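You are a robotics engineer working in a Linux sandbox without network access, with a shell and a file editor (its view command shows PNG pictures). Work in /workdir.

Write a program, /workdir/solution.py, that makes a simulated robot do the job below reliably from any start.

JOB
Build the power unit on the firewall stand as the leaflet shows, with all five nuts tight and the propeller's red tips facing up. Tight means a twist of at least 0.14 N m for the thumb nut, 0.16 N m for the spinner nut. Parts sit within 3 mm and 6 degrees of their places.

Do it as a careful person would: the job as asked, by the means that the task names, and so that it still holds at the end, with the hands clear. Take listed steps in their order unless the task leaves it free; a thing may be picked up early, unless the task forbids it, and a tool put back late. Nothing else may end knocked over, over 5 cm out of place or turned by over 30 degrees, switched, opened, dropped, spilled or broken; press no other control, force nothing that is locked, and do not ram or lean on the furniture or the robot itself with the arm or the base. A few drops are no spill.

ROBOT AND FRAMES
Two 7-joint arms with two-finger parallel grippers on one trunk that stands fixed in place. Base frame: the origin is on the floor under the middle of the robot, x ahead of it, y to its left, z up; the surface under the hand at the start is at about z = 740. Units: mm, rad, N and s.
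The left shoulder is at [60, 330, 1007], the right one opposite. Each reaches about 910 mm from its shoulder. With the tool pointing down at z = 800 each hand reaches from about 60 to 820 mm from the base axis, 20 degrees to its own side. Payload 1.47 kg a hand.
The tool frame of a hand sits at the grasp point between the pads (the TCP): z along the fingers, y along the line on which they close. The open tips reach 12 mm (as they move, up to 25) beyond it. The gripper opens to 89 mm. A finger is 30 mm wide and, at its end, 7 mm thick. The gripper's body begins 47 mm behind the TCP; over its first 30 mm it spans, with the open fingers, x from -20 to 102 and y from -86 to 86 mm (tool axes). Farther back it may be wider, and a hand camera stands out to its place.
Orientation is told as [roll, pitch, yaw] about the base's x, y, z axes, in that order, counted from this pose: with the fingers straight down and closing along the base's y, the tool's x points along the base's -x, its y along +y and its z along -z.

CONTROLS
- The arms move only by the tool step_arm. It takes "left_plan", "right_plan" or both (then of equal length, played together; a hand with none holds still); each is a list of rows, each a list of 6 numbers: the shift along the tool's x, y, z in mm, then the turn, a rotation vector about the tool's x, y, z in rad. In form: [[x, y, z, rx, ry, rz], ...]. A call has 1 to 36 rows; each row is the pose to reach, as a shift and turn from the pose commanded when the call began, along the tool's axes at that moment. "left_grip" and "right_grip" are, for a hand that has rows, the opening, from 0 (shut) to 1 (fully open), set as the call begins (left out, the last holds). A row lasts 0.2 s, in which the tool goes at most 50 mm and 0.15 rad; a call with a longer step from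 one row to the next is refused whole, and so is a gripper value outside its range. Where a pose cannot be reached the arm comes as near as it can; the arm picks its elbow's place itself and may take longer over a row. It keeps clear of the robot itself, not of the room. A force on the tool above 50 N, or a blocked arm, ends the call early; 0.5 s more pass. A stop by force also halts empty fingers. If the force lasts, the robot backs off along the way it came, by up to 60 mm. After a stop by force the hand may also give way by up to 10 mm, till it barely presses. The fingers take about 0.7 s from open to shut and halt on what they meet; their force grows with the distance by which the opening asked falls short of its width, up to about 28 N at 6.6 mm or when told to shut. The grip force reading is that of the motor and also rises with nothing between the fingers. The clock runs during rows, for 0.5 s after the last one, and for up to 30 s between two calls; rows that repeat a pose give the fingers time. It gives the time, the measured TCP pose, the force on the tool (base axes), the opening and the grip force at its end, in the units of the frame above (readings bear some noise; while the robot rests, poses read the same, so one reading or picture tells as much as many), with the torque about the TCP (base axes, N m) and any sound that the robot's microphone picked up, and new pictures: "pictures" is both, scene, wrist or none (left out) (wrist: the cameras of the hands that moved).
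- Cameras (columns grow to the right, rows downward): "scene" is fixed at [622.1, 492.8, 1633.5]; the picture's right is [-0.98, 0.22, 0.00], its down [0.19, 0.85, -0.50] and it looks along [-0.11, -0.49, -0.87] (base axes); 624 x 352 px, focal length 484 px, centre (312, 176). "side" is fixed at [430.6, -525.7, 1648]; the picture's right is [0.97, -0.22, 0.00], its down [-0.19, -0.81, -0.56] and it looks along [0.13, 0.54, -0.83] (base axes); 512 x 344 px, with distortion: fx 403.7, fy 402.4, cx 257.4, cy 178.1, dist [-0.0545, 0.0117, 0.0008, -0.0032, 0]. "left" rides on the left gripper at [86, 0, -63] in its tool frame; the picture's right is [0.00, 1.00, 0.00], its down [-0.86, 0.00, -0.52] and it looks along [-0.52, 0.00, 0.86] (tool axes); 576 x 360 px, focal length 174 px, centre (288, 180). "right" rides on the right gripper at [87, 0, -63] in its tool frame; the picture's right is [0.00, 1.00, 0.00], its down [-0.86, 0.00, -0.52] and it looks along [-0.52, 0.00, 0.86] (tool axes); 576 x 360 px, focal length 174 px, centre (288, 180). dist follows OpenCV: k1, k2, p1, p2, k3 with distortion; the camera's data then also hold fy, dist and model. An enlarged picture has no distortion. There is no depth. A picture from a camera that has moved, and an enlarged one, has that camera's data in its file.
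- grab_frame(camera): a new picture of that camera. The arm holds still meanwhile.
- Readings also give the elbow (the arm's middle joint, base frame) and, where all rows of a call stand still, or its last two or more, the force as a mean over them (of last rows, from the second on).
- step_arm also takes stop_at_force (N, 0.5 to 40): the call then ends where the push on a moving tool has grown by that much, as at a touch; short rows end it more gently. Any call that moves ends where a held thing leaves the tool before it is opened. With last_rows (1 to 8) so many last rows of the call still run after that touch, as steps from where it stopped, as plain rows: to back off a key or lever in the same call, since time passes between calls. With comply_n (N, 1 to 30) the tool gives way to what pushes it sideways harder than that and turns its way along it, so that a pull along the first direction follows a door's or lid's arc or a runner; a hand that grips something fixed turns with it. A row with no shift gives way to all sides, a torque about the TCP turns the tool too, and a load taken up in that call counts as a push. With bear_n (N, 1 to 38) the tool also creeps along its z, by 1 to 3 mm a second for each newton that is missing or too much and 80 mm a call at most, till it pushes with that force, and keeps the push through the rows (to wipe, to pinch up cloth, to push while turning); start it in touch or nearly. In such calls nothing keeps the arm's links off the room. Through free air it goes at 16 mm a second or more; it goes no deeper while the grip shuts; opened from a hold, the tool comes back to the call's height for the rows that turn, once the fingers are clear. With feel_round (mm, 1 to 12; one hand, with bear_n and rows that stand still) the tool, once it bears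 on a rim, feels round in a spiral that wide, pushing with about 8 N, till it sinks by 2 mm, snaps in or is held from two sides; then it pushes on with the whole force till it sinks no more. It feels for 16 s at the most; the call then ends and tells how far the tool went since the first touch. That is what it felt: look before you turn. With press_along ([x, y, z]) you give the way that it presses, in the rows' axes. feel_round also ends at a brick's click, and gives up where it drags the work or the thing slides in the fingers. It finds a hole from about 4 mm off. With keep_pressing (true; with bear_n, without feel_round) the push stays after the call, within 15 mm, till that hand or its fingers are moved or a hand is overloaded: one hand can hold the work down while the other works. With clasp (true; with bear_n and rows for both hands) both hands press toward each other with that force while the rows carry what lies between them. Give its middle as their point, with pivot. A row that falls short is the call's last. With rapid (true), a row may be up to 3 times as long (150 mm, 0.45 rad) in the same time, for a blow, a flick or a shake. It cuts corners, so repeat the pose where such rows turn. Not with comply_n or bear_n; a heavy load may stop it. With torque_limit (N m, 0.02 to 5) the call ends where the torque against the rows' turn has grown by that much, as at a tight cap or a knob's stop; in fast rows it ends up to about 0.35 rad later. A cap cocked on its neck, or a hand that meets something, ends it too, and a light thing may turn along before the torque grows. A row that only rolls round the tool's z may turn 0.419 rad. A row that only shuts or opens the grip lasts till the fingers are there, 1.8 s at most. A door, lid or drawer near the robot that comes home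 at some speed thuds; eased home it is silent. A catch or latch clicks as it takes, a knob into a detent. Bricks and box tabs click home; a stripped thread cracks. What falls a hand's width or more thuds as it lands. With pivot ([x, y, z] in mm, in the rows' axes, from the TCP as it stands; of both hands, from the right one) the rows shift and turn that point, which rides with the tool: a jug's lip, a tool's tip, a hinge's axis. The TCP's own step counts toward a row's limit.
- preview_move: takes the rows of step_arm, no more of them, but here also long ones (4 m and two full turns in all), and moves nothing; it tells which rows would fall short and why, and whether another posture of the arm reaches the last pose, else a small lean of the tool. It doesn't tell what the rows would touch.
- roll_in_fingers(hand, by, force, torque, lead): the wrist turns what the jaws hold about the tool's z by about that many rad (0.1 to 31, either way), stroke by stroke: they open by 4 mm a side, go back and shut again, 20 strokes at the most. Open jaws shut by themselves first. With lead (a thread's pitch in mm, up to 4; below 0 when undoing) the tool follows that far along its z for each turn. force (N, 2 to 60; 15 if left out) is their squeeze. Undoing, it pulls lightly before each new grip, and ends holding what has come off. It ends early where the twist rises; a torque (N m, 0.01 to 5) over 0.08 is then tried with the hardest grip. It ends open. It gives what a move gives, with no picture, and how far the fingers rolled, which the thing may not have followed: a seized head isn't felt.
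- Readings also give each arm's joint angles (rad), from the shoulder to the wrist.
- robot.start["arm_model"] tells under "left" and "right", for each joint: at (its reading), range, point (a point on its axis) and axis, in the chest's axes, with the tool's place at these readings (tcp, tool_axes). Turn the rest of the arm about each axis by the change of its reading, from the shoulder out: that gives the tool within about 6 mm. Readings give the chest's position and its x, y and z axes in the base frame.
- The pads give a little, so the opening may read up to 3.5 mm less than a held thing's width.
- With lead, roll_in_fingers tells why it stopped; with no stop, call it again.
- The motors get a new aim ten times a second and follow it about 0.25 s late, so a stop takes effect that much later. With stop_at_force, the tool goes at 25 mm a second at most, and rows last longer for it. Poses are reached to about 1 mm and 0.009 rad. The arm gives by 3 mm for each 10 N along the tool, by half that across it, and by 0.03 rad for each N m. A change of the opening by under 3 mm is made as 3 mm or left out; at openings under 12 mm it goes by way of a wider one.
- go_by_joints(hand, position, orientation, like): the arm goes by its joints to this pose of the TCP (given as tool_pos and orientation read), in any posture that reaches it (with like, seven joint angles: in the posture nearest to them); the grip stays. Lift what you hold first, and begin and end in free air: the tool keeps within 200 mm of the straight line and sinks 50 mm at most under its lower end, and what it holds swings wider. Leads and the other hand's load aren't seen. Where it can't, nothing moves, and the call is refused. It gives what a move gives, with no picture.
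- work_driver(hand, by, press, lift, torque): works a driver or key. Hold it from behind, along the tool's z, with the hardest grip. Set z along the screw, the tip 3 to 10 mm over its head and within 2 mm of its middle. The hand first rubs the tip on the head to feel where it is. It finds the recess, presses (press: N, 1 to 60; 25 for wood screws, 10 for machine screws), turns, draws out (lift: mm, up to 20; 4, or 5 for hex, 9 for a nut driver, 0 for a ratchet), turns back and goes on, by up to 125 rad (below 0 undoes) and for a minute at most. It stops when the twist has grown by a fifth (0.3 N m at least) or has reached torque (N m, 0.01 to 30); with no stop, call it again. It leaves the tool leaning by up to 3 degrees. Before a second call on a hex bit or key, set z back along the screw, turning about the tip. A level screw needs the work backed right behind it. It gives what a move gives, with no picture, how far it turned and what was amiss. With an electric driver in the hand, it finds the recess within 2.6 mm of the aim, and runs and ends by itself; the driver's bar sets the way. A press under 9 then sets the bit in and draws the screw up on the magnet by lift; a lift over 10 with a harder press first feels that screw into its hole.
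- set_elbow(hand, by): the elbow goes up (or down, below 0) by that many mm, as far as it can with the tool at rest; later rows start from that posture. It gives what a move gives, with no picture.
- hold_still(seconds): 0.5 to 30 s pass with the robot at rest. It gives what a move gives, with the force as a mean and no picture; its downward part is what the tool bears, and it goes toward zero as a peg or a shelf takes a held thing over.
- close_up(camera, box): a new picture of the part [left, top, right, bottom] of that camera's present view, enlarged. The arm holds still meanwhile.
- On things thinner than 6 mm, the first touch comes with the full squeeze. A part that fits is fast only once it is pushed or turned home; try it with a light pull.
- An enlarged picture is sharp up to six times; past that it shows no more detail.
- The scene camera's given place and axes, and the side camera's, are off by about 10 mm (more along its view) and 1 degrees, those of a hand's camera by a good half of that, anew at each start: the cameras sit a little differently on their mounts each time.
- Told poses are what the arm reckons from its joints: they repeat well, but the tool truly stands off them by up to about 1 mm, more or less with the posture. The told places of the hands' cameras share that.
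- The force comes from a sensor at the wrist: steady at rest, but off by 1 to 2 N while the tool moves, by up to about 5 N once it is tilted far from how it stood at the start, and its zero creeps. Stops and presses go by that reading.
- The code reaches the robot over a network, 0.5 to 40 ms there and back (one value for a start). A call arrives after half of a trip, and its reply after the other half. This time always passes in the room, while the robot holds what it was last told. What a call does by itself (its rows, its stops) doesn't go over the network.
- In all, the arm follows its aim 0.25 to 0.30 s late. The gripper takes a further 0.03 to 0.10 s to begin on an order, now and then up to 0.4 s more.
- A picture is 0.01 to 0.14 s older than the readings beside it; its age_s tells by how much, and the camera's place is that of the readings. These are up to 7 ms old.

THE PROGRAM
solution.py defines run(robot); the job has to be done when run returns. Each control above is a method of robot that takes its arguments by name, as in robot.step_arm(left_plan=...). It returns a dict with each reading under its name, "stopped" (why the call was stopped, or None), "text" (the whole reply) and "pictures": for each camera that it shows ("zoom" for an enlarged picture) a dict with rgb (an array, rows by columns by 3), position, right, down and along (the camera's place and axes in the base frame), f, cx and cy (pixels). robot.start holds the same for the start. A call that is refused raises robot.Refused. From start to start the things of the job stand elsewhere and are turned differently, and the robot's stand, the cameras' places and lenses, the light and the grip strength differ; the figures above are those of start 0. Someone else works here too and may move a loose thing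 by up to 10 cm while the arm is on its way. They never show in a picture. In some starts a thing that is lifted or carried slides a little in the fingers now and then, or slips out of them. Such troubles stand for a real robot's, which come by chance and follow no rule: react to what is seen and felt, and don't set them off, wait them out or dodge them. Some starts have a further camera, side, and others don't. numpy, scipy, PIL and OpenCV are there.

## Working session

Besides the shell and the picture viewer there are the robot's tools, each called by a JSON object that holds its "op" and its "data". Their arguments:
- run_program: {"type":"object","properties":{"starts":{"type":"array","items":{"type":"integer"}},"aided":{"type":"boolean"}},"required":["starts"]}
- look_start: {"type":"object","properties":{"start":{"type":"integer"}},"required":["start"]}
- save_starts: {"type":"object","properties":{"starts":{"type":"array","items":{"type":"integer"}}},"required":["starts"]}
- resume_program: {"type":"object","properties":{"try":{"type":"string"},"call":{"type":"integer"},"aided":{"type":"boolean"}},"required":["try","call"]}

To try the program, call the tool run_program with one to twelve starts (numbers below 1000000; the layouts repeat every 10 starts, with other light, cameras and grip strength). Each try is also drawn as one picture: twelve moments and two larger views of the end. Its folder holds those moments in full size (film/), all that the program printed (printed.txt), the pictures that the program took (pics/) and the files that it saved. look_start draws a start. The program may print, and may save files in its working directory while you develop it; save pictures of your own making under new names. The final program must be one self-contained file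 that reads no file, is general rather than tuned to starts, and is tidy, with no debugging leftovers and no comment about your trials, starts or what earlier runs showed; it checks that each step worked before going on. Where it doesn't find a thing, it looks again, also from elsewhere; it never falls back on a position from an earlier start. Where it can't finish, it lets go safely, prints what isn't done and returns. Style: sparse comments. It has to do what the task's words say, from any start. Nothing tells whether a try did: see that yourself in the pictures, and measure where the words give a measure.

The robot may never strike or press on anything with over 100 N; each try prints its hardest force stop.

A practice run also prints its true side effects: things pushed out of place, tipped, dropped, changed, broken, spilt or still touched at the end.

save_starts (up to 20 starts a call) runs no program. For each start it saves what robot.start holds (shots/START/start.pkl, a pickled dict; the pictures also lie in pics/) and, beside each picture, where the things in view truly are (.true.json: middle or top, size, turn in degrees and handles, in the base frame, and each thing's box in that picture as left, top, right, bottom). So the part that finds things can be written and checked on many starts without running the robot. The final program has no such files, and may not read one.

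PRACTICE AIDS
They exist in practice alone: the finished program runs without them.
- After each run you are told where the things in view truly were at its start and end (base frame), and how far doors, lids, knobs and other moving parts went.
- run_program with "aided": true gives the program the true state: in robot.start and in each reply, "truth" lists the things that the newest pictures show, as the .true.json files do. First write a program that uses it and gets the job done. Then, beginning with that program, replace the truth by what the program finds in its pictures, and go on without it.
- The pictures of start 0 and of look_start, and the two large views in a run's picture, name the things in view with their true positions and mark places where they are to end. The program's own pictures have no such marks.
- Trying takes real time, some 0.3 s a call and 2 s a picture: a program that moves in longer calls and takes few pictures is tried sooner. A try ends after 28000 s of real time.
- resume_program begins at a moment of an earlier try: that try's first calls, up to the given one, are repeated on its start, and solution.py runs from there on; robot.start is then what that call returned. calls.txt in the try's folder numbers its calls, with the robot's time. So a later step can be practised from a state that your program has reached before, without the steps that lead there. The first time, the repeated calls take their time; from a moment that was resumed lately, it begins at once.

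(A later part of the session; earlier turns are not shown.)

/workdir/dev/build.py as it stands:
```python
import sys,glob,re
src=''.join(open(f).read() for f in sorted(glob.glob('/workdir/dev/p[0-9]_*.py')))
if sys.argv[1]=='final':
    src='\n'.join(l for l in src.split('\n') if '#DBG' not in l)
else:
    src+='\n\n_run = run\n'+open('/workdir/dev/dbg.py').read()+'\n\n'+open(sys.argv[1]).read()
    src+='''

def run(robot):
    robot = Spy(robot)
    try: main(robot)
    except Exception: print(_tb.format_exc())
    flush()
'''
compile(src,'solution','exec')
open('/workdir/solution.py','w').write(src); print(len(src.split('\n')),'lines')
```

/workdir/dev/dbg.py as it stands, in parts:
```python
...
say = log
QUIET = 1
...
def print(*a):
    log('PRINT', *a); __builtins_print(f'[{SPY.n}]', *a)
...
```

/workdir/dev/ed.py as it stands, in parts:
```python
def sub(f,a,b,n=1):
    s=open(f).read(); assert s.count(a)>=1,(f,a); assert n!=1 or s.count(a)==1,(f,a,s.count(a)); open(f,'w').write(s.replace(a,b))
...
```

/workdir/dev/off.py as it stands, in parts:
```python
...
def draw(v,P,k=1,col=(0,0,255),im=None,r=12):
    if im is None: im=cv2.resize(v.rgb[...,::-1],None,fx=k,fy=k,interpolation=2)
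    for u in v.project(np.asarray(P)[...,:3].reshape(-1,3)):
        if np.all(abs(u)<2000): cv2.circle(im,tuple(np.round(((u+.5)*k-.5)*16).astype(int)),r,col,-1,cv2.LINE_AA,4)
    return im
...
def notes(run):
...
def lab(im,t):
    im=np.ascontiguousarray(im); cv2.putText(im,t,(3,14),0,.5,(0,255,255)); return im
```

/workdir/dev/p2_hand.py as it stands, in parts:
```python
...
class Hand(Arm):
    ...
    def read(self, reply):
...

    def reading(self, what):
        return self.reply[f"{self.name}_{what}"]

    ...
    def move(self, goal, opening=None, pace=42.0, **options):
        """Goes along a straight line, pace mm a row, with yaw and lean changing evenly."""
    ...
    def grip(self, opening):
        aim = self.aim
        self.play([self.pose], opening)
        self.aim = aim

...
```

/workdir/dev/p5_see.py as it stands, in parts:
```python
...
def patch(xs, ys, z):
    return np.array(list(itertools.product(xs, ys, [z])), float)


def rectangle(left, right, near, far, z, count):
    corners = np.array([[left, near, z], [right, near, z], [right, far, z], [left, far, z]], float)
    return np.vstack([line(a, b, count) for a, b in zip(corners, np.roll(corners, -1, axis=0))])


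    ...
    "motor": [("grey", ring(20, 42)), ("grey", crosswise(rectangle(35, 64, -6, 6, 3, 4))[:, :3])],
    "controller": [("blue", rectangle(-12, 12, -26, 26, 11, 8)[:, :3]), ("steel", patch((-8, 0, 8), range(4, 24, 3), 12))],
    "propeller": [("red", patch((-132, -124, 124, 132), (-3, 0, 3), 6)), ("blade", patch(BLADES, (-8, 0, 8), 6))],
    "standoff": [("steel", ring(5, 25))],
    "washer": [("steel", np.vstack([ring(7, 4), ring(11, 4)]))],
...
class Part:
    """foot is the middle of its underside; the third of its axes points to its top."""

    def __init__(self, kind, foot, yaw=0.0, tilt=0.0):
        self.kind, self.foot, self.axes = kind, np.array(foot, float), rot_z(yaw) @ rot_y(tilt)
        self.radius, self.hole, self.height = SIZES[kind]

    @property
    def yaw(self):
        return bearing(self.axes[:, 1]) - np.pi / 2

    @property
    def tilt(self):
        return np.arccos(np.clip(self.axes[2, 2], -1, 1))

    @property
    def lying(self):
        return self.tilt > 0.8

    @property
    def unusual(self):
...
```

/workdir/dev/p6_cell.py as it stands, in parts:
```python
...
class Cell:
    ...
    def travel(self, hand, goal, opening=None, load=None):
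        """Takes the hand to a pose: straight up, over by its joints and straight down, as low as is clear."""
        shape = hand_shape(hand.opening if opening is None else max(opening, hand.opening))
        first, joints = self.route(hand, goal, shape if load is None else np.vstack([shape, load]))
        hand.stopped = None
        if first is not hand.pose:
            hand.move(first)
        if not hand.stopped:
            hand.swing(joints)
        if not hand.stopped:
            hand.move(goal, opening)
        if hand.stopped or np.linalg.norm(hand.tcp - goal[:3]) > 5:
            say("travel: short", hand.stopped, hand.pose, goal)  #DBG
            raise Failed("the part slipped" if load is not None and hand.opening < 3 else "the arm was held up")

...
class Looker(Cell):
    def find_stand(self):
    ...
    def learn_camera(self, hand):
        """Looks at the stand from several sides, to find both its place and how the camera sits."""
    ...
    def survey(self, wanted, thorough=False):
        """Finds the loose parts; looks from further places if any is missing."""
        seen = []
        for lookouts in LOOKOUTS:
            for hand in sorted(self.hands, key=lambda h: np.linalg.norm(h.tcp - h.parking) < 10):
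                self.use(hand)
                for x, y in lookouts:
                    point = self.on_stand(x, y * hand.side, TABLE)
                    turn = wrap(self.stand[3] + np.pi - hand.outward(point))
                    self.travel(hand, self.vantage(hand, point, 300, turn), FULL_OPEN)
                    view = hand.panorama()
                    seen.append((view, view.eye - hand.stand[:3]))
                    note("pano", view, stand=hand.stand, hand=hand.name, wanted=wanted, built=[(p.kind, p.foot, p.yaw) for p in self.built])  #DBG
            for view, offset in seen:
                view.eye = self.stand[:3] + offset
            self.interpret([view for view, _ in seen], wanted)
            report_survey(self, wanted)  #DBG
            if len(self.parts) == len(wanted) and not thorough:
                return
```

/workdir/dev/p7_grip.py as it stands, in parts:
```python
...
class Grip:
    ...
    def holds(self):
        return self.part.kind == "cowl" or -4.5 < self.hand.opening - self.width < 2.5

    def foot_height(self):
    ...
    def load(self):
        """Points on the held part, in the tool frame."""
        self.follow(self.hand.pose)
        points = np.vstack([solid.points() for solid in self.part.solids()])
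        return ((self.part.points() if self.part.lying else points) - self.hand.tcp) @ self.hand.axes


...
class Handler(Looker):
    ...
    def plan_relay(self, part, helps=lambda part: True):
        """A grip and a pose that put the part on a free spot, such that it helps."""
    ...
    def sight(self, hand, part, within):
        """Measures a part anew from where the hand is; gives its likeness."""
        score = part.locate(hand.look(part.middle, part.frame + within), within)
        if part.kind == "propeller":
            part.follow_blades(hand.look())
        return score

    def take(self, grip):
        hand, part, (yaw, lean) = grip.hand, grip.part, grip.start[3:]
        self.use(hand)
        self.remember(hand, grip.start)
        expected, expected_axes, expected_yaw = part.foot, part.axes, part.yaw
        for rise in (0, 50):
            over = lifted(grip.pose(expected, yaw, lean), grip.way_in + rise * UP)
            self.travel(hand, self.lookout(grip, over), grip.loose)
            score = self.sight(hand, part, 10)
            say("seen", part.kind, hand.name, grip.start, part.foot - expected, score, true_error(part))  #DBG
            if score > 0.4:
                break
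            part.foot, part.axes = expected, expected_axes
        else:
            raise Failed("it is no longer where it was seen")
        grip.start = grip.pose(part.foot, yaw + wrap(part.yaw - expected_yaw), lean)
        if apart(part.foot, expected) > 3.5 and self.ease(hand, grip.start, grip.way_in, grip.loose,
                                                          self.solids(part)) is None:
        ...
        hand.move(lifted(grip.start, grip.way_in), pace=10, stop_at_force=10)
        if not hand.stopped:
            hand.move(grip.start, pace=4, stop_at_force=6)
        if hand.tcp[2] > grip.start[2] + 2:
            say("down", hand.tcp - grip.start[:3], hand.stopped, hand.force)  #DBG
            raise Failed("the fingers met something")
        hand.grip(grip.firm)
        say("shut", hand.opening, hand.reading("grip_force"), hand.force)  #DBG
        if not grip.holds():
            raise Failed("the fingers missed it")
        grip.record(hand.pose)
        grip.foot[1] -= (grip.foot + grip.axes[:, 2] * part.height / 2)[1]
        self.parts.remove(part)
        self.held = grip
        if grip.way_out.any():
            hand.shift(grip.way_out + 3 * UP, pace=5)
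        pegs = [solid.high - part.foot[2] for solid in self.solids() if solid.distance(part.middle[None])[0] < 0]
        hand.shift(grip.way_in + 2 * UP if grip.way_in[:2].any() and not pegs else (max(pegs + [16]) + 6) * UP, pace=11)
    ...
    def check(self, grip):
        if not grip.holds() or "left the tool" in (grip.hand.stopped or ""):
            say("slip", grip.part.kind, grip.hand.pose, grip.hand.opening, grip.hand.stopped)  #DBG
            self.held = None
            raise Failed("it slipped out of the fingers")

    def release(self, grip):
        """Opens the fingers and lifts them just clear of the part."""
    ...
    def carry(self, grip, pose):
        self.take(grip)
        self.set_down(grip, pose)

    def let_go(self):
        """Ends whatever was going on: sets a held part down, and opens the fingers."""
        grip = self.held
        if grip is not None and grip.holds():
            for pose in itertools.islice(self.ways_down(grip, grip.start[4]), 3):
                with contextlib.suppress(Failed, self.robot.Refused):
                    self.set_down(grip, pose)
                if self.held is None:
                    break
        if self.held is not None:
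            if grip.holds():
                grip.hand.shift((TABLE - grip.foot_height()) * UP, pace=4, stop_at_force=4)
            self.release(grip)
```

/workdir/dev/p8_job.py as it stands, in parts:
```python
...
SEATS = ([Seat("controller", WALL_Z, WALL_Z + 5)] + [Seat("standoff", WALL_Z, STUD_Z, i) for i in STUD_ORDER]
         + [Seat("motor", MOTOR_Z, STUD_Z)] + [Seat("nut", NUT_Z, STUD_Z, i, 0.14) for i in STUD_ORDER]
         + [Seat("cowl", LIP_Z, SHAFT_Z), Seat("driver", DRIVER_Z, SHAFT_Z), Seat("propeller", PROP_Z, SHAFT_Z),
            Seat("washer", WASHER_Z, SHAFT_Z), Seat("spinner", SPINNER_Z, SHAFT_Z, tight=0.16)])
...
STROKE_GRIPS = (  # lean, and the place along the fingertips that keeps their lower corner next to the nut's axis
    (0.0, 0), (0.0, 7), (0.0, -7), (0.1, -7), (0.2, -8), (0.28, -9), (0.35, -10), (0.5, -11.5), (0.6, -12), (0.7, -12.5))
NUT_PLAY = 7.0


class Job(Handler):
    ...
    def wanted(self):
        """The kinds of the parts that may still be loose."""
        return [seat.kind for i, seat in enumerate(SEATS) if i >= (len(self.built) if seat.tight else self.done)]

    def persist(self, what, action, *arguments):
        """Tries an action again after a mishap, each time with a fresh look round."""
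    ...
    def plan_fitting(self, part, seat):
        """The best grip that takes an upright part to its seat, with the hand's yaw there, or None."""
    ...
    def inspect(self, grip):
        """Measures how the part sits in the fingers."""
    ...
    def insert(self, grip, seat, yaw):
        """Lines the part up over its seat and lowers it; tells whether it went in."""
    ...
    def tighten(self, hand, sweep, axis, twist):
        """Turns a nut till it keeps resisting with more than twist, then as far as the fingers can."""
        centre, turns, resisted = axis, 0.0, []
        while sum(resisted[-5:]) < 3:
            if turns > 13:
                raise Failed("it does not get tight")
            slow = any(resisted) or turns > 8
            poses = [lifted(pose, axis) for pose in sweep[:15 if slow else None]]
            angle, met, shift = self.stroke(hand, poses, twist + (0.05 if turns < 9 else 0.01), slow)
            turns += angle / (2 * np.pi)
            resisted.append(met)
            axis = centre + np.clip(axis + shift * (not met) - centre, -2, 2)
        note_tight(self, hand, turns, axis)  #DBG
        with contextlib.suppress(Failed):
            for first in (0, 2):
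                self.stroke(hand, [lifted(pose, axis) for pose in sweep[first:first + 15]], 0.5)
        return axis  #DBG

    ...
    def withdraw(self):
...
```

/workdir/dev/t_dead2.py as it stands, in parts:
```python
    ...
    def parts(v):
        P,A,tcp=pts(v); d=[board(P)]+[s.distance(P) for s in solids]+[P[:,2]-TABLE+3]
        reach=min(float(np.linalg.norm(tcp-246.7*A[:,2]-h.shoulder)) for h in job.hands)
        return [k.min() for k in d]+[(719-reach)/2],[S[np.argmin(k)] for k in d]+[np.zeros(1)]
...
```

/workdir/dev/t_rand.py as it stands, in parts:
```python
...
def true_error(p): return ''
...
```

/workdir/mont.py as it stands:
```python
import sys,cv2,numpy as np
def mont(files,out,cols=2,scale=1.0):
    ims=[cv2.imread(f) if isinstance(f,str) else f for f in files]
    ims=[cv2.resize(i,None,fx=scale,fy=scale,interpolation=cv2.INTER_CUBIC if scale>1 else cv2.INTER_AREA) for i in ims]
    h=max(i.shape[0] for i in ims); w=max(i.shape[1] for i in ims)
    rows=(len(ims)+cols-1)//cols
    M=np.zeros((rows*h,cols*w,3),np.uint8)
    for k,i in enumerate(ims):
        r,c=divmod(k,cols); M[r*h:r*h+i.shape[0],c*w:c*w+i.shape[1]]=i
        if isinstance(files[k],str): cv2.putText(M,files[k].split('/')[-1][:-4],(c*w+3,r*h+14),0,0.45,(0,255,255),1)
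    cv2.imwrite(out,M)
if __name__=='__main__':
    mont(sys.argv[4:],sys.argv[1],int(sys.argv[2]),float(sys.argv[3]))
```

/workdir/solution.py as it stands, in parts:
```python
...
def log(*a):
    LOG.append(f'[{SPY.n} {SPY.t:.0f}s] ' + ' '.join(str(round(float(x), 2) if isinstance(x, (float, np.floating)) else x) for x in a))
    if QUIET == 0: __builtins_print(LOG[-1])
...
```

```bash
cd /workdir/runs; grep -h -A3 'seen cowl' 01[67]_*/log.txt | grep 'shut\|held' | cut -c1-160 | head -40; grep -B8 -A12 'the part slipped' 017_start72/log.txt | cut -c1-260; python3 - <<'EOF'
import pickle
for r,n in (('017_start72',105),('012_start57',835),('011_start41',142)):
    C=pickle.load(open(f'/workdir/runs/{r}/calls.pkl','rb'))
    for c in C[n-3:n]: print(r,c[0],c[2]['stopped'],c[2].get('right_tool_pos'),c[2].get('left_tool_pos'),c[2].get('right_opening'),c[2].get('left_opening'))
EOF
```

```text
[926 1656s] shut 87.6 0.1 [-0.7 -1.  -1.4]
[931 1663s] held cowl [-1.36  1.5  -1.35] 1.16 0.38 ERR [-0.7 -2.2  0.4] t0
[1324 2312s] shut 86.7 0.0 [-0.2 -0.5 -0.1]
[1329 2319s] held cowl [-2.47  0.63 -0.16] 0.56 0.48 ERR [-0.9 -0.4 -0.5] t0
[973 1746s] shut 87.6 0.1 [ 0.2  1.1 -2.6]
[978 1751s] held cowl [-0.45  0.24 -0.16] 0.23 0.52 ERR [ 1.6 -0.4 -0.4] t0
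[1015 1744s] shut 86.8 0.0 [-1.  -0.4 -0.8]
[1020 1749s] held cowl [-0.98  1.68 -0.29] 0.6 0.48 ERR [ 0.6 -0.5 -0.2] t0
[840 1519s] shut 88.4 0.0 [-0.1  0.  -0.8]
[845 1524s] held cowl [-0.43 -1.09 -0.15] 0.11 0.44 ERR [ 1.3  1.  -0.9] t2
[744 1374s] shut 88.1 0.1 [ 0.3  0.2 -0.4]
[749 1380s] held cowl [0.62 1.07 0.23] 0.06 0.51 ERR [ 1.7 -1.4  0.7] t1
[853 1726s] shut 86.8 0.1 [-0.1  0.5 -1. ]
[858 1733s] held cowl [-1.02  0.63 -0.79] 0.99 0.52 ERR [ 0.7 -0.9  0.1] t0
[794 1655s] shut 87.6 0.1 [-0.5  0.7 -1.8]
[799 1663s] held cowl [-0.97 -1.56 -0.4 ] 0.99 0.38 ERR [ 0.7  0.4 -0.6] t0
[724 1540s] shut 87.6 0.1 [ 0.  -0.4 -1.6]
[729 1549s] held cowl [-0.31  0.17 -0.11] 0.23 0.45 ERR [ 0.5 -1.4  0.9] t1
[694 1339s] shut 88.0 0.1 [ 0.3 -1.  -1. ]
[699 1345s] held cowl [0.43 0.44 0.16] 0.0 0.4 ERR [ 1.9 -1.5 -0.2] t2
[781 1657s] shut 87.8 0.1 [ 0.8 -0.3 -0.1]
[786 1664s] held cowl [-1.31  0.69 -0.82] 0.85 0.46 ERR [ 0.9  0.2 -0.1] t1
[759 1444s] shut 87.6 0.1 [ 0.2  0.6 -0.8]
[764 1451s] held cowl [-0.66  0.27 -0.24] 0.0 0.55 ERR [ 0.6 -0.8 -0.9] t0
[648 1295s] shut 87.7 0.0 [-0.5  0.3 -1.2]
[653 1300s] held cowl [-0.8   0.92 -0.39] 0.72 0.42 ERR [ 1.4 -0.2 -0. ] t0
[799 1714s] shut 86.9 0.1 [ 0.4  0.1 -0.9]
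[804 1720s] held cowl [-1.67 -0.44 -0.22] 0.93 0.5 ERR [ 1.5  0.  -0.6] t0
[814 1494s] shut 87.2 0.1 [ 0.2 -0.4 -0.7]
[819 1500s] held cowl [-0.84  0.56 -0.74] 1.09 0.51 ERR [-0.2 -0.   0.1] t0
[82 80s] seen controller left [541.61 262.45 771.01  -4.43   0.2 ] [ 0.14 -0.12 -0.  ] 0.85 ERR [ 1.  -0.9 -0. ] t0 y0
[85 87s] shut 54.7 28.0 [ 0.2 -0.7  2.6]
[90 97s] held controller [0.39 0.19 0.08] 0.0 0.95 ERR [1.  0.  0.2] t0 y0
[92 101s]   down [-0.13  0.25] [ 0.1  0.  -0.1] 0.3 False
[95 104s] sits controller [-0.26 -0.22  0.  ] -0.08 0.84 ERR [ 1.4 -0.1  0. ] t0 y0
[99 113s] seen standoff left [601.16 224.99 779.1    2.27   0.5 ] [ 0.35 -0.12 -0.  ] 0.63 ERR [ 1.1 -0.3 -0. ] t0
[102 119s] shut 13.1 28.4 [-0.2 -0.3  0.4]
[105 125s] travel: short stopped (left hand): the held thing left the tool; the commanded pose is now the measured one [704.1  131.4  877.3   -3.82   0.5 ] [779.01  43.75 888.4    2.79   0.5 ]
[105 125s] PRINT standoff on stud 1: the part slipped
[145 160s] survey 14 of 14 boar89(574,-2,740) rest77(596,-276,740) prop86(597,-277,762) moto77(798,-179,740) cowl48(780,214,740) wash93(550,-98,756) nut93(617,-157,740) nut91(455,-158,740) nut90(715,116,740) stan89(492,128,740) stan89(446,120,740) stan87(559,-
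[150 198s] seen standoff left [685.14 144.38 779.1    3.49   0.5 ] [ 0.3   0.02 -0.  ] 0.71 ERR [ 0.4 -0.4 -0. ] t0
[153 204s] shut 14.0 27.8 [-0.2  0.   0.4]
[158 212s] held standoff [0.15 0.23 0.08] 0.34 0.76 ERR [ 0.4 -0.8 -0.1] t1
[160 219s]   down [-0.1   0.15] [-0.2  0.2  1.1] 0.02 False
[163 223s] sits standoff [ 1.65  4.19 -0.  ] -0.0 0.39 ERR [ 0.8 -0.6  0. ] t0
[166 227s] sits standoff [-0.18  0.27  0.  ] -0.0 0.92 ERR [ 0.8 -0.6  0. ] t0
[171 240s] seen standoff right [ 557.9  -181.45  779.1     4.19    0.5 ] [ 0.21  1.28 -0.  ] 0.57 ERR [ 0.  -1.4 -0. ] t0
[174 246s] shut 14.0 27.7 [0.1 0.2 0.1]
[178 252s] held standoff [0.08 1.21 0.04] 0.23 0.74 ERR [-1.  -1.6  0.1] t1
[180 261s]   down [0.05 0.27] [0.2 0.2 1.1] -0.19 False
[183 264s] sits standoff [-0.06  0.29 -0.  ] -0.0 0.5 ERR [-0.2 -2.3  0. ] t0
017_start72 step_arm None [390.1, -390.0, 1026.6] [601.3, 224.8, 800.8] 88.7 13.1
017_start72 step_arm None [390.1, -390.0, 1026.6] [601.2, 224.4, 846.1] 88.7 13.1
017_start72 go_by_joints stopped (left hand): the held thing left the tool; the commanded pose is now the measured one [389.9, -390.8, 1025.6] [704.1, 131.4, 877.3] 88.7 0.0
012_start57 step_arm None [625.5, -325.4, 812.1] [390.4, 389.5, 1026.9] 24.1 88.8
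012_start57 step_arm None [625.5, -325.9, 858.1] [390.4, 389.5, 1027.0] 24.1 88.8
012_start57 go_by_joints stopped (right hand): the held thing left the tool; the commanded pose is now the measured one [684.8, -81.7, 957.8] [389.9, 390.4, 1026.9] 0.0 88.8
011_start41 step_arm None [402.7, 80.1, 769.2] [390.3, 389.6, 1026.9] 54.8 88.8
011_start41 step_arm None [402.3, 79.7, 791.0] [390.3, 389.6, 1026.9] 54.8 88.8
011_start41 go_by_joints stopped (right hand): the held thing left the tool; the commanded pose is now the measured one [609.8, 32.0, 879.4] [391.3, 388.3, 1026.0] 0.0 88.8
```

```bash
cd /workdir/dev; python3 - <<'EOF'
from ed import *
sub('p2_hand.py','''    def reading(self, what):
''','''    @property
    def lost_hold(self):
        return "left the tool" in (self.stopped or "")

    def reading(self, what):
''')
sub('p7_grip.py','''        return self.part.kind == "cowl" or -4.5 < self.hand.opening - self.width < 2.5
''','''        return not self.hand.lost_hold and (self.part.kind == "cowl" or -4.5 < self.hand.opening - self.width < 2.5)
''')
sub('p7_grip.py','''        if not grip.holds() or "left the tool" in (grip.hand.stopped or ""):
''','''        if not grip.holds():
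''')
sub('p7_grip.py','''                if self.held is None:
                    break
''','''                if self.held is None or not grip.holds():
                    break
''')
sub('p6_cell.py','''"the part slipped" if load is not None and hand.opening < 3 else "the arm was held up"''','''"it slipped out of the fingers" if hand.lost_hold else "the arm was held up"''')
sub('p5_see.py','''    "controller": [("blue", rectangle(-12, 12, -26, 26, 11, 8)[:, :3]), ("steel", patch((-8, 0, 8), range(4, 24, 3), 12))],
''','''    "controller": [("blue", rectangle(-12, 12, -26, 26, 11, 8)[:, :3]),
                   ("steel", patch((-8, 0, 8), range(4, 24, 3), 12))],
''')
sub('p8_job.py','''    (0.0, 0), (0.0, 7), (0.0, -7), (0.1, -7), (0.2, -8), (0.28, -9), (0.35, -10), (0.5, -11.5), (0.6, -12), (0.7, -12.5))
''','''    (0.0, 0), (0.0, 7), (0.0, -7), (0.1, -7), (0.2, -8), (0.28, -9), (0.35, -10), (0.5, -11.5), (0.6, -12),
    (0.7, -12.5))
''')
EOF
python3 build.py final; awk 'length>120{print FILENAME": "FNR": "length}' ../solution.py; python3 -m pyflakes ../solution.py 2>&1 | head; python3 - <<'EOF'
import ast,builtins,re
s=open('/workdir/solution.py').read()
for n in ('say','note','log(','probe','note_tight','report_survey','true_error','.why','.score','.share','DBG'):
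    for m in re.finditer(r'(?<![a-z_])'+re.escape(n),s): print(n, s[s.rfind('\n',0,m.start())+1:s.find('\n',m.end())])
EOF
sed -n '/def screw/,/all steps/p' ../solution.py; sed -n '/def tighten/,/def screw/p' ../solution.py
```

```text
1714 lines
python3.13: No module named pyflakes
log(     logs = np.log(colours + 6.0)
    def screw(self, seat):
        hand, sweep = self.plan_stroke()
        self.use(hand)
        nut = self.built[-1]
        start = lifted(sweep[0], nut.foot)
        self.remember(hand, start)
        self.travel(hand, lifted(start, 25 * UP), 2 * nut.radius + NUT_PLAY)
        try:
            hand.move(start, pace=4, stop_at_force=6)
            if hand.tcp[2] > start[2] + 2:
                raise Failed("the fingers met something")
            hand.move(start)
            hand.grip(0.0)
            found = hand.opening > 2 * nut.radius - 4.5
            axis = nut.foot + self.unclasp(hand)
            if not found:
                self.built.pop()
                raise Failed("it is not on its thread")
            self.tighten(hand, sweep, axis, seat.tight)
        finally:
            hand.shift(25 * UP)

    # ------------------------------------------------------------ all steps
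    def tighten(self, hand, sweep, axis, twist):
        """Turns a nut till it keeps resisting with more than twist, then as far as the fingers can."""
        centre, turns, resisted = axis, 0.0, []
        while sum(resisted[-5:]) < 3:
            if turns > 13:
                raise Failed("it does not get tight")
            slow = any(resisted) or turns > 8
            poses = [lifted(pose, axis) for pose in sweep[:15 if slow else None]]
            angle, met, shift = self.stroke(hand, poses, twist + (0.05 if turns < 9 else 0.01), slow)
            turns += angle / (2 * np.pi)
            resisted.append(met)
            axis = centre + np.clip(axis + shift * (not met) - centre, -2, 2)
        with contextlib.suppress(Failed):
            for first in (0, 2):
                self.stroke(hand, [lifted(pose, axis) for pose in sweep[first:first + 15]], 0.5)

    def screw(self, seat):
```

```bash
cd /workdir/dev; (OMP_NUM_THREADS=1 python3 t_fake.py 0 1 2 3 4 0,640,0 2,740,-100 7,690,100 > /tmp/f1.txt 2>&1 & OMP_NUM_THREADS=1 python3 t_fake.py 5 6 7 8 9 8,690,150 6,740,50 9,740,-150 > /tmp/f2.txt 2>&1; wait); cat /tmp/f1.txt /tmp/f2.txt | grep -o 'LAYOUT.*\|^\[[0-9]*\] [A-Za-z].*\|< make room [a-z]*\|< set down [a-z]*\|SHORT\|Traceback\|time [0-9]*' | cut -c1-150 | tr '\n' ' ' | sed 's/LAYOUT/\nLAYOUT/g'
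```

```text
LAYOUT 0 (690, 0) < set down nut < set down spinner time 43 
LAYOUT 1 (690, -50) < make room standoff < set down standoff < set down spinner time 60 
LAYOUT 2 (740, 0) < set down nut < set down nut < set down spinner time 38 
LAYOUT 3 (690, -50) < make room standoff < set down standoff < make room driver < set down driver < set down spinner time 74 
LAYOUT 4 (690, -50) < set down spinner time 38 
LAYOUT 0 [640, 0] < set down nut < set down spinner time 45 
LAYOUT 2 [740, -100] < set down nut < set down nut < set down spinner time 32 
LAYOUT 7 [690, 100] < set down nut < set down spinner time 41 
LAYOUT 5 (690, -50) < make room standoff < set down standoff < set down spinner time 57 
LAYOUT 6 (740, 0) < set down spinner < set down spinner time 37 
LAYOUT 7 (690, -50) < set down nut < set down spinner < set down spinner time 41 
LAYOUT 8 (690, -50) < set down spinner time 38 
LAYOUT 9 (690, -150) < set down spinner time 35 
LAYOUT 8 [690, 150] < set down driver < set down spinner time 43 
LAYOUT 6 [740, 50] < set down propeller < set down spinner < set down spinner time 33 
LAYOUT 9 [740, -150] < set down spinner time 27 
```

```bash
cd /workdir/dev; cat > x5.py <<'EOF'
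def main(robot):
    global QUIET
    job = Job(robot); job.find_stand()
    for hand in job.hands[::-1]: job.learn_camera(hand)
    job.survey(job.wanted())
    def relay(kind):
        part = next(p for p in job.parts if p.kind == kind)
        plan = job.plan_relay(part)
        if not plan: print('no relay', kind); return
        job.carry(*plan); job.sight(plan[0].hand, Part(kind, part.foot, part.yaw), 4)
        say('relayed', kind, part.foot, np.degrees(part.yaw), np.degrees(part.tilt), true_error(part))
    def again(kind):
        part = next(p for p in job.parts if p.kind == kind)
        seat = next(s for s in SEATS if s.kind == kind)
        plan = job.plan_fitting(part, seat)
        if not plan: print('no fitting', kind); return
        grip = plan[0]; job.take(grip); job.inspect(grip)
        grip.hand.move(grip.start, pace=2, stop_at_force=3); job.release(grip); job.parts.append(part)
    kinds = ('propeller', 'washer', 'controller', 'motor', 'cowl')
    for kind in kinds: job.persist('relay ' + kind, relay, kind)
    for kind in kinds: job.persist('again ' + kind, again, kind)
    job.survey(job.wanted())
    for kind in kinds[:2]: job.persist('again ' + kind, again, kind)
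    job.withdraw()
EOF
python3 build.py x5.py
```

```text
1862 lines
```

{"op": "run_program", "data": {"starts": [89,90,96], "aided": true}}

```text
start 89: the program ran to its end; ended at 511 s after 389 calls; force stops 0; side effects: none; picture: runs/019_start89/film.png
truly, at the start (base frame, mm): speed controller middle [520.0, 15.0, 747.0], turned 9.0 degrees; standoff middle [388.0, -254.0, 752.0], turned -168.0 degrees; standoff middle [441.0, -165.0, 752.0], turned 116.0 degrees; standoff middle [639.0, -271.0, 752.0], turned 20.0 degrees; standoff middle [611.0, -356.0, 752.0], turned -180.0 degrees; outrunner motor middle [729.0, -325.0, 786.0], turned -89.0 degrees; round cowl middle [726.0, 41.0, 784.0], turned -89.0 degrees; propeller driver middle [713.0, -484.0, 745.0], turned -46.0 degrees; wooden propeller middle [628.0, -430.0, 768.0], turned -89.0 degrees; propeller washer middle [501.0, -246.0, 758.0], turned -90.0 degrees; thumb nut middle [591.0, 91.0, 746.0], turned 164.0 degrees; thumb nut middle [475.0, 80.0, 746.0], turned 57.0 degrees; thumb nut middle [488.0, -104.0, 754.0], turned -163.0 degrees; thumb nut middle [513.0, -331.0, 746.0], turned -54.0 degrees; spinner nut middle [430.0, -338.0, 752.0], turned -84.0 degrees; peg board middle [525.0, -150.0, 749.0], turned -90.0 degrees
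truly, at the end (base frame, mm): speed controller middle [513.0, 26.0, 747.0], turned 51.0 degrees; standoff middle [388.0, -254.0, 752.0], turned -168.0 degrees; standoff middle [441.0, -165.0, 752.0], turned 116.0 degrees; standoff middle [639.0, -271.0, 752.0], turned 20.0 degrees; standoff middle [611.0, -356.0, 752.0], turned -180.0 degrees; outrunner motor middle [353.0, -412.0, 786.0], turned -109.0 degrees; round cowl middle [691.0, 39.0, 784.0], turned -79.0 degrees; propeller driver middle [713.0, -484.0, 745.0], turned -46.0 degrees; wooden propeller middle [394.0, -4.0, 746.0], turned -31.0 degrees; propeller washer middle [353.0, 111.0, 742.0], turned -40.0 degrees; thumb nut middle [591.0, 91.0, 746.0], turned 164.0 degrees; thumb nut middle [475.0, 80.0, 746.0], turned 57.0 degrees; thumb nut middle [488.0, -104.0, 754.0], turned -163.0 degrees; thumb nut middle [513.0, -331.0, 746.0], turned -54.0 degrees; spinner nut middle [430.0, -338.0, 752.0], turned -84.0 degrees; main wheel middle [515.0, -511.0, 771.0], turned -90.0 degrees
[286] again washer: the fingers missed it
[287] again washer: it slipped out of the fingers

start 90: the program ran to its end; ended at 467 s after 350 calls; force stops 0; side effects: none; picture: runs/019_start90/film.png
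truly, at the start (base frame, mm): speed controller middle [534.0, 211.0, 747.0], turned 26.0 degrees; standoff middle [447.0, -150.0, 752.0], turned 146.0 degrees; standoff middle [589.0, -212.0, 752.0], turned 147.0 degrees; standoff middle [475.0, 168.0, 752.0], turned 7.0 degrees; standoff middle [431.0, -51.0, 752.0], turned -56.0 degrees; outrunner motor middle [747.0, -180.0, 786.0], turned -107.0 degrees; round cowl middle [697.0, 182.0, 784.0], turned 29.0 degrees; propeller driver middle [740.0, -323.0, 745.0], turned 77.0 degrees; wooden propeller middle [630.0, -275.0, 768.0], turned -90.0 degrees; propeller washer middle [501.0, -96.0, 758.0], turned -90.0 degrees; thumb nut middle [443.0, -110.0, 746.0], turned 97.0 degrees; thumb nut middle [549.0, 129.0, 749.0], turned 2.0 degrees; thumb nut middle [361.0, -31.0, 746.0], turned -170.0 degrees; thumb nut middle [392.0, 131.0, 746.0], turned 23.0 degrees; spinner nut middle [623.0, -164.0, 752.0], turned 12.0 degrees; peg board middle [525.0, 0.0, 749.0], turned -90.0 degrees
truly, at the end (base frame, mm): speed controller middle [392.0, 237.0, 747.0], turned 70.0 degrees; standoff middle [447.0, -150.0, 752.0], turned 146.0 degrees; standoff middle [589.0, -212.0, 752.0], turned 147.0 degrees; standoff middle [475.0, 168.0, 752.0], turned 7.0 degrees; standoff middle [431.0, -51.0, 752.0], turned -56.0 degrees; outrunner motor middle [530.0, 265.0, 786.0], turned -57.0 degrees; round cowl middle [691.0, 190.0, 784.0], turned 19.0 degrees; propeller driver middle [740.0, -323.0, 745.0], turned 77.0 degrees; wooden propeller middle [349.0, -140.0, 746.0], turned -31.0 degrees; propeller washer middle [423.0, -245.0, 742.0], turned -83.0 degrees; thumb nut middle [443.0, -110.0, 746.0], turned 97.0 degrees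; thumb nut middle [549.0, 129.0, 749.0], turned 2.0 degrees; thumb nut middle [361.0, -31.0, 746.0], turned -170.0 degrees; thumb nut middle [392.0, 131.0, 746.0], turned 23.0 degrees; spinner nut middle [623.0, -164.0, 752.0], turned 12.0 degrees; main wheel middle [515.0, -361.0, 771.0], turned -90.0 degrees
[176] again propeller: it is no longer where it was seen

start 96: the program ran to its end; ended at 402 s after 299 calls; force stops 0; side effects: none; picture: runs/019_start96/film.png
truly, at the start (base frame, mm): speed controller middle [574.0, 212.0, 747.0], turned 58.0 degrees; standoff middle [485.0, 68.0, 752.0], turned 161.0 degrees; standoff middle [428.0, 98.0, 752.0], turned 58.0 degrees; standoff middle [627.0, -212.0, 752.0], turned 79.0 degrees; standoff middle [654.0, 119.0, 752.0], turned -26.0 degrees; outrunner motor middle [794.0, -151.0, 786.0], turned 4.0 degrees; round cowl middle [734.0, 241.0, 784.0], turned 107.0 degrees; propeller driver middle [519.0, -158.0, 745.0], turned -7.0 degrees; wooden propeller middle [661.0, -285.0, 768.0], turned -92.0 degrees; propeller washer middle [551.0, -96.0, 758.0], turned -90.0 degrees; thumb nut middle [556.0, -49.0, 754.0], turned 36.0 degrees; thumb nut middle [495.0, -36.0, 746.0], turned 2.0 degrees; thumb nut middle [431.0, 33.0, 746.0], turned -154.0 degrees; thumb nut middle [424.0, -105.0, 746.0], turned -99.0 degrees; spinner nut middle [694.0, -191.0, 752.0], turned 19.0 degrees; peg board middle [575.0, 0.0, 749.0], turned -90.0 degrees
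truly, at the end (base frame, mm): speed controller middle [357.0, 162.0, 747.0], turned 70.0 degrees; standoff middle [485.0, 68.0, 752.0], turned 161.0 degrees; standoff middle [428.0, 98.0, 752.0], turned 58.0 degrees; standoff middle [627.0, -212.0, 752.0], turned 79.0 degrees; standoff middle [654.0, 119.0, 752.0], turned -26.0 degrees; outrunner motor middle [429.0, -229.0, 786.0], turned 54.0 degrees; round cowl middle [504.0, 269.0, 784.0], turned 77.0 degrees; propeller driver middle [519.0, -158.0, 745.0], turned -7.0 degrees; wooden propeller middle [354.0, -34.0, 746.0], turned -70.0 degrees; propeller washer middle [339.0, -153.0, 742.0], turned 1.0 degrees; thumb nut middle [556.0, -49.0, 754.0], turned 36.0 degrees; thumb nut middle [495.0, -36.0, 746.0], turned 2.0 degrees; thumb nut middle [431.0, 33.0, 746.0], turned -154.0 degrees; thumb nut middle [424.0, -105.0, 746.0], turned -99.0 degrees; spinner nut middle [694.0, -191.0, 752.0], turned 19.0 degrees; main wheel middle [565.0, -361.0, 771.0], turned -90.0 degrees
```

```bash
cd /workdir/runs; grep -A22 'seen washer' 019_start89/log.txt | tail -42 | cut -c1-240; echo; grep -B6 -A8 'no longer' 019_start90/log.txt | cut -c1-260; grep -h 'survey' 019_start*/log.txt | cut -c1-420
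```

```text
[120 150s] seen controller left [518.17  14.55 768.47   1.72   0.  ] [ 0.2 -0.3 -0. ] 0.88 ERR [ 0.  -1.2 -0. ] t0 y-1
[123 154s] shut 55.3 28.1 [-0.3 -0.3 -0.1]
[130 163s] set down controller [514.27  25.29 768.47   2.44   0.  ] None
[131 163s] relayed controller [514.27  25.6  740.2 ] -39.31 0.17 ERR [ 2.3 -0.4  0.2] t0 y-0
[137 172s] seen motor right [ 730.11 -325.33  788.62    3.14    0.  ] [-1.15 -0.13 -0.  ] 0.57 ERR [-1.7  0.   0. ] t0 y0
[140 180s] shut 50.0 27.6 [-1.   0.   1.4]
[147 190s] set down motor [ 350.94 -411.35  788.62    2.79    0.  ] None
[148 190s] relayed motor [ 351.29 -411.63  740.4 ] -19.12 0.0 ERR [-1.7  0.4  0.4] t0 y-0
[152 197s] seen cowl right [725.98  40.82 821.58   3.67   0.35] [1.03 0.94 0.  ] 0.58 ERR [-0.7 -0.2  0. ] t0
[155 203s] shut 88.0 0.0 [-0.1  0.1 -1.1]
[163 213s] set down cowl [695.79  41.56 821.58   3.84   0.35] None
[164 213s] relayed cowl [693.7   40.11 740.5 ] 9.84 0.0 ERR [1.7 0.1 0.5] t0
[169 217s] seen propeller right [395.8   -6.78 767.32   4.18   0.  ] [-0.05  1.42 -0.  ] 0.55 ERR [-0.3  0.6  1.4] t0 y-0
[172 222s] shut 23.9 28.1 [0.1 0.2 0. ]
[175 223s] held propeller [ 0.53 -0.6   0.  ] 0.11 0.74 ERR [0.1 1.1 1.4] t0 y1
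[182 234s] seen washer right [350.02 115.63 765.85   4.19   0.  ] [ 0.35  3.14 -0.  ] 0.79 ERR [0.4 0.8 2.6] t0
[185 238s] shut 26.0 28.0 [0.3 0.2 0.3]
[187 240s] held washer [-2.38 -0.54  2.62] 0.25 0.68 ERR [-1.1 -0.5 -0.1] t0
[194 250s] seen controller right [512.61  26.09 768.67  -0.69   0.  ] [-0.92  0.11 -0.  ] 0.88 ERR [-0.3  0.2  0.2] t0 y-0
[197 255s] shut 54.7 27.6 [0.3 0.3 0.1]
[199 256s] held controller [-1.18 -0.12  0.55] 0.25 0.74 ERR [-0.2 -0.6 -0.8] t0 y-0
[206 267s] seen motor right [ 351.29 -411.63  789.02    2.97    0.  ] [ 0.89 -0.4  -0.  ] 0.6 ERR [-0.8 -0.   0.4] t0 y-0
[209 275s] shut 49.2 28.2 [-0.4  0.1  1.2]
[211 276s] held motor [-0.52  0.03  0.  ] 0.0 0.53 ERR [-1.5  0.2  0.2] t0 y-0
[217 288s] seen cowl right [695.41  41.1  822.08   3.67   0.35] [-0.7 -0.  -0. ] 0.58 ERR [1.  0.1 0.5] t0
[220 294s] shut 88.0 0.0 [ 0.   0.3 -1.2]
[222 295s] held cowl [-0.71 -0.04 -0.26] 0.0 0.52 ERR [0.2 0.2 0.4] t1
[264 324s] survey 15 of 15 rest92(629,-431,740) boar88(526,-151,740) cont85(513,25,740) prop81(396,-7,740) cowl77(692,38,740) moto62(354,-412,740) wash95(350,117,740) nut95(476,79,740) nut93(591,90,740) nut93(489,-105,748) stan92(442,-167,7
[270 359s] seen propeller right [393.09 -10.82 768.4    4.16   0.2 ] [0.23 0.47 0.  ] 0.52 ERR [-0.8 -0.6  0. ] t0 y0
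[273 363s] shut 23.9 27.6 [ 0.5 -0.5  0.2]
[276 364s] held propeller [ 0.59 -0.87  0.12] 0.0 0.82 ERR [-0.4 -0.7  0.9] t0 y0
[283 375s] seen washer right [348.22 117.21 765.85   3.67   0.  ] [0.46 0.71 0.  ] 0.89 ERR [-1.3 -0.1  0. ] t0
[286 379s] shut 0.0 21.3 [ 0.7 -0.6  1.2]
[286 379s] PRINT again washer: the fingers missed it
[287 380s] travel: short stopped in row 2 (right hand): the held thing left the tool; the commanded pose is now the measured one [348.6  118.2  783.2   -2.62   0.  ] [ 644.72 -319.97  952.99   -3.14    0.3 ]
[287 380s] PRINT again washer: it slipped out of the fingers
[325 404s] survey 15 of 15 rest91(629,-430,740) boar85(526,-150,740) cont83(513,25,740) prop81(395,-5,740) cowl77(693,38,740) moto66(354,-412,740) wash95(354,110,740) nut95(476,79,740) nut92(591,90,740) stan92(442,-166,740) nut92(489,-104,7
[375 462s] survey 15 of 15 rest92(626,-430,740) boar85(524,-150,740) cont92(512,26,740) prop81(393,-5,740) cowl76(691,38,740) moto66(353,-412,740) wash98(353,110,740) nut95(474,79,740) nut94(590,90,740) nut93(488,-103,748) nut93(512,-331,74
[378 495s] seen washer right [352.96 110.5  765.85   4.71   0.  ] [0.63 0.2  0.  ] 0.74 ERR [-0.4 -0.3  0. ] t0
[381 500s] shut 26.0 28.1 [ 0.1  0.1 -0.2]
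[383 501s] held washer [-0.07 -1.05  0.  ] 0.17 0.82 ERR [-0.9 -0.8 -0.4] t0
[389 511s] real 1113.99

[156 202s] seen cowl left [697.9  181.86 821.58   2.97   0.35] [ 1.24 -0.27  0.  ] 0.62 ERR [ 0.7 -1.3  0. ] t0
[159 208s] shut 87.6 0.1 [-0.1 -0.6 -0.9]
[166 217s] set down cowl [695.97 190.62 821.58   2.79   0.35] None
[167 217s] relayed cowl [694.94 191.3  741.  ] -9.88 0.06 ERR [ 2.9 -0.7  1. ] t0
[172 221s] seen propeller left [ 352.57 -137.66  769.2     1.05    0.2 ] [-5.03 -5.98  0.  ] 0.3 ERR [-5.  -8.   0.8] t0 y0
[176 224s] seen propeller left [ 352.57 -137.66  769.2     1.05    0.2 ] [-3.32 -6.46  0.  ] 0.28 ERR [-3.3 -8.5  0.8] t0 y-0
[176 224s] PRINT again propeller: it is no longer where it was seen
[214 246s] survey 15 of 15 rest92(630,-273,740) boar91(525,1,740) cont84(391,237,740) cowl78(691,192,740) prop77(349,-139,740) moto68(529,266,740) nut97(442,-109,740) stan96(446,-149,740) stan96(430,-50,740) stan95(589,-211,740) nut94(361,-31,740) nut94(391,13
[220 283s] seen propeller left [ 353.79 -132.1   769.55    1.02    0.35] [-0.26  0.41  0.  ] 0.56 ERR [-0.5 -0.2 -0. ] t0 y0
[223 288s] shut 24.0 27.9 [0.  0.  0.3]
[226 289s] held propeller [0.07 0.73 0.03] 0.0 0.79 ERR [-0.7  0.   0.1] t0 y0
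[233 301s] seen washer left [ 427.97 -249.66  768.34    2.09    0.2 ] [-0.02 -0.2   0.  ] 0.92 ERR [-0.5 -0.9 -0. ] t0
[236 305s] shut 24.0 27.6 [ 0.2 -0.3  0.7]
[238 306s] held washer [0.33 1.46 0.07] 0.0 0.76 ERR [-0.5 -0.9  0.2] t0
[247 320s] seen controller right [395.93 233.82 771.01  -0.34   0.2 ] [-0.08  0.47  0.  ] 0.91 ERR [-1.7  1.   0. ] t0 y-0
[79 73s] survey 15 of 15 boar86(526,-151,740) rest79(629,-430,740) cont88(520,14,740) prop87(628,-430,762) cowl76(726,39,740) moto72(730,-325,740) wash96(502,-246,756) nut94(476,78,740) stan93(442,-167,740) nut93(489,-105,748) nut93(591,90,740) nut91(514,-331,740) stan90(389,-256,740) stan90(611,-356,740) stan89(640,-271,740) driv83(713,-484,740) spinL68(426,-331,758)
[264 324s] survey 15 of 15 rest92(629,-431,740) boar88(526,-151,740) cont85(513,25,740) prop81(396,-7,740) cowl77(692,38,740) moto62(354,-412,740) wash95(350,117,740) nut95(476,79,740) nut93(591,90,740) nut93(489,-105,748) stan92(442,-167,740) stan92(611,-356,740) stan91(640,-271,740) nut90(514,-331,740) stan90(389,-256,740) spinL83(431,-338,758) driv80(713,-484,740)
[325 404s] survey 15 of 15 rest91(629,-430,740) boar85(526,-150,740) cont83(513,25,740) prop81(395,-5,740) cowl77(693,38,740) moto66(354,-412,740) wash95(354,110,740) nut95(476,79,740) nut92(591,90,740) stan92(442,-166,740) nut92(489,-104,748) nut90(514,-331,740) stan90(389,-255,740) stan90(612,-356,740) stan89(640,-271,740) driv81(713,-484,740) spinL70(431,-338,758)
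[375 462s] survey 15 of 15 rest92(626,-430,740) boar85(524,-150,740) cont92(512,26,740) prop81(393,-5,740) cowl76(691,38,740) moto66(353,-412,740) wash98(353,110,740) nut95(474,79,740) nut94(590,90,740) nut93(488,-103,748) nut93(512,-331,740) stan92(638,-271,740) stan92(441,-166,740) stan91(610,-356,740) stan90(387,-253,740) driv82(711,-483,740) spinL71(429,-337,758)
[79 72s] survey 15 of 15 boar92(525,-0,740) rest83(630,-276,740) cont85(532,210,740) prop85(630,-275,762) cowl80(696,181,740) moto80(747,-181,740) nut96(443,-110,740) stan96(431,-52,740) stan96(447,-151,740) stan95(589,-212,740) wash94(501,-97,756) nut94(361,-32,740) nut93(392,131,740) driv89(740,-323,740) stan86(474,168,740) nutL82(548,129,750) spinL78(623,-165,758)
[214 246s] survey 15 of 15 rest92(630,-273,740) boar91(525,1,740) cont84(391,237,740) cowl78(691,192,740) prop77(349,-139,740) moto68(529,266,740) nut97(442,-109,740) stan96(446,-149,740) stan96(430,-50,740) stan95(589,-211,740) nut94(361,-31,740) nut94(391,132,740) wash92(424,-243,740) driv89(739,-322,740) stan84(474,169,740) nutL84(549,130,750) spinL75(623,-164,758)
[320 395s] survey 15 of 15 rest92(630,-273,740) boar91(524,1,740) cont83(392,237,740) cowl79(690,191,740) prop78(348,-139,740) moto65(529,266,740) nut97(442,-109,740) stan96(446,-149,740) stan96(588,-211,740) stan95(430,-50,740) nut94(361,-31,740) nut93(391,132,740) wash93(424,-243,740) driv88(739,-322,740) nutL86(549,130,750) stan85(473,169,740) spinL78(623,-163,758)
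[79 72s] survey 15 of 15 boar88(575,2,740) rest77(661,-285,740) cont88(573,212,740) prop81(661,-284,762) moto74(793,-151,740) cowl71(730,242,740) nut93(430,34,740) stan93(484,69,740) nut93(494,-36,740) nut92(423,-105,740) stan92(653,119,740) wash91(551,-95,756) nut89(555,-48,748) stan88(427,98,740) driv85(519,-157,740) stan84(627,-212,740) spinL66(693,-190,758)
[271 334s] survey 15 of 15 rest88(661,-284,740) boar88(575,1,740) cont89(357,163,740) prop78(353,-34,740) cowl66(503,268,740) moto64(429,-228,740) stan94(484,69,740) nut92(430,34,740) nut92(494,-35,740) nut91(423,-105,740) stan91(654,119,740) stan89(427,98,740) nut89(556,-48,748) wash89(339,-153,740) driv84(519,-157,740) stan83(626,-211,740) spinL68(693,-190,758)
```

```bash
cd /workdir/dev; cat shown.py | head -20; cat > /tmp/v.py <<'EOF'
import sys; sys.path.insert(0,'/workdir/dev')
from off import *
N=[d for d in notes('019_start90') if d.get('kind')=='propeller' and d['tag']=='locate']
ims=[lab(draw(d['v'],d['pts']),f"{d['n']} {d['share']:.2f}") for d in N]
cv2.imwrite('/tmp/v.png',mont(ims,3))
EOF
python3 /tmp/v.py
```

```text
from off import *
run,tags,cols,k=sys.argv[1],sys.argv[2].split(','),int(sys.argv[3]),float(sys.argv[4])
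lo,hi=(int(sys.argv[5]),int(sys.argv[6])) if len(sys.argv)>5 else (0,99999)
ims=[]
for d in notes(run):
    if (d['tag'] in tags or tags==['all']) and lo<=d['n']<=hi:
        im=draw(d['v'],d['pts'] if d.get('pts') is not None else np.zeros((0,3)),1)
        ims.append(lab(cv2.resize(im,None,fx=k,fy=k,interpolation=cv2.INTER_AREA),f"{d['n']} {d['tag']} {d.get('kind','')} {d.get('share',0):.2f}"))
mont(ims,'/tmp/m.png',cols); print(len(ims))Traceback (most recent call last):
  File "/tmp/v.py", line 5, in <module>
    cv2.imwrite('/tmp/v.png',mont(ims,3))
                             ~~~~^^^^^^^
  File "/workdir/mont.py", line 11, in mont
    cv2.imwrite(out,M)
    ~~~~~~~~~~~^^^^^^^
cv2.error: OpenCV(4.12.0) :-1: error: (-5:Bad argument) in function 'imwrite'
> Overload resolution failed:
>  - Expected 'filename' to be a str or path-like object
>  - Expected 'filename' to be a str or path-like object
```

View /tmp/v.png

```text
The path /tmp/v.png does not exist. Please provide a valid path.
```

```bash
cd /workdir/dev; sed -i "s#cv2.imwrite('/tmp/v.png',mont(ims,3))#mont(ims,'/tmp/v.png',3)#" /tmp/v.py; python3 /tmp/v.py
```

```text
(no output)
```

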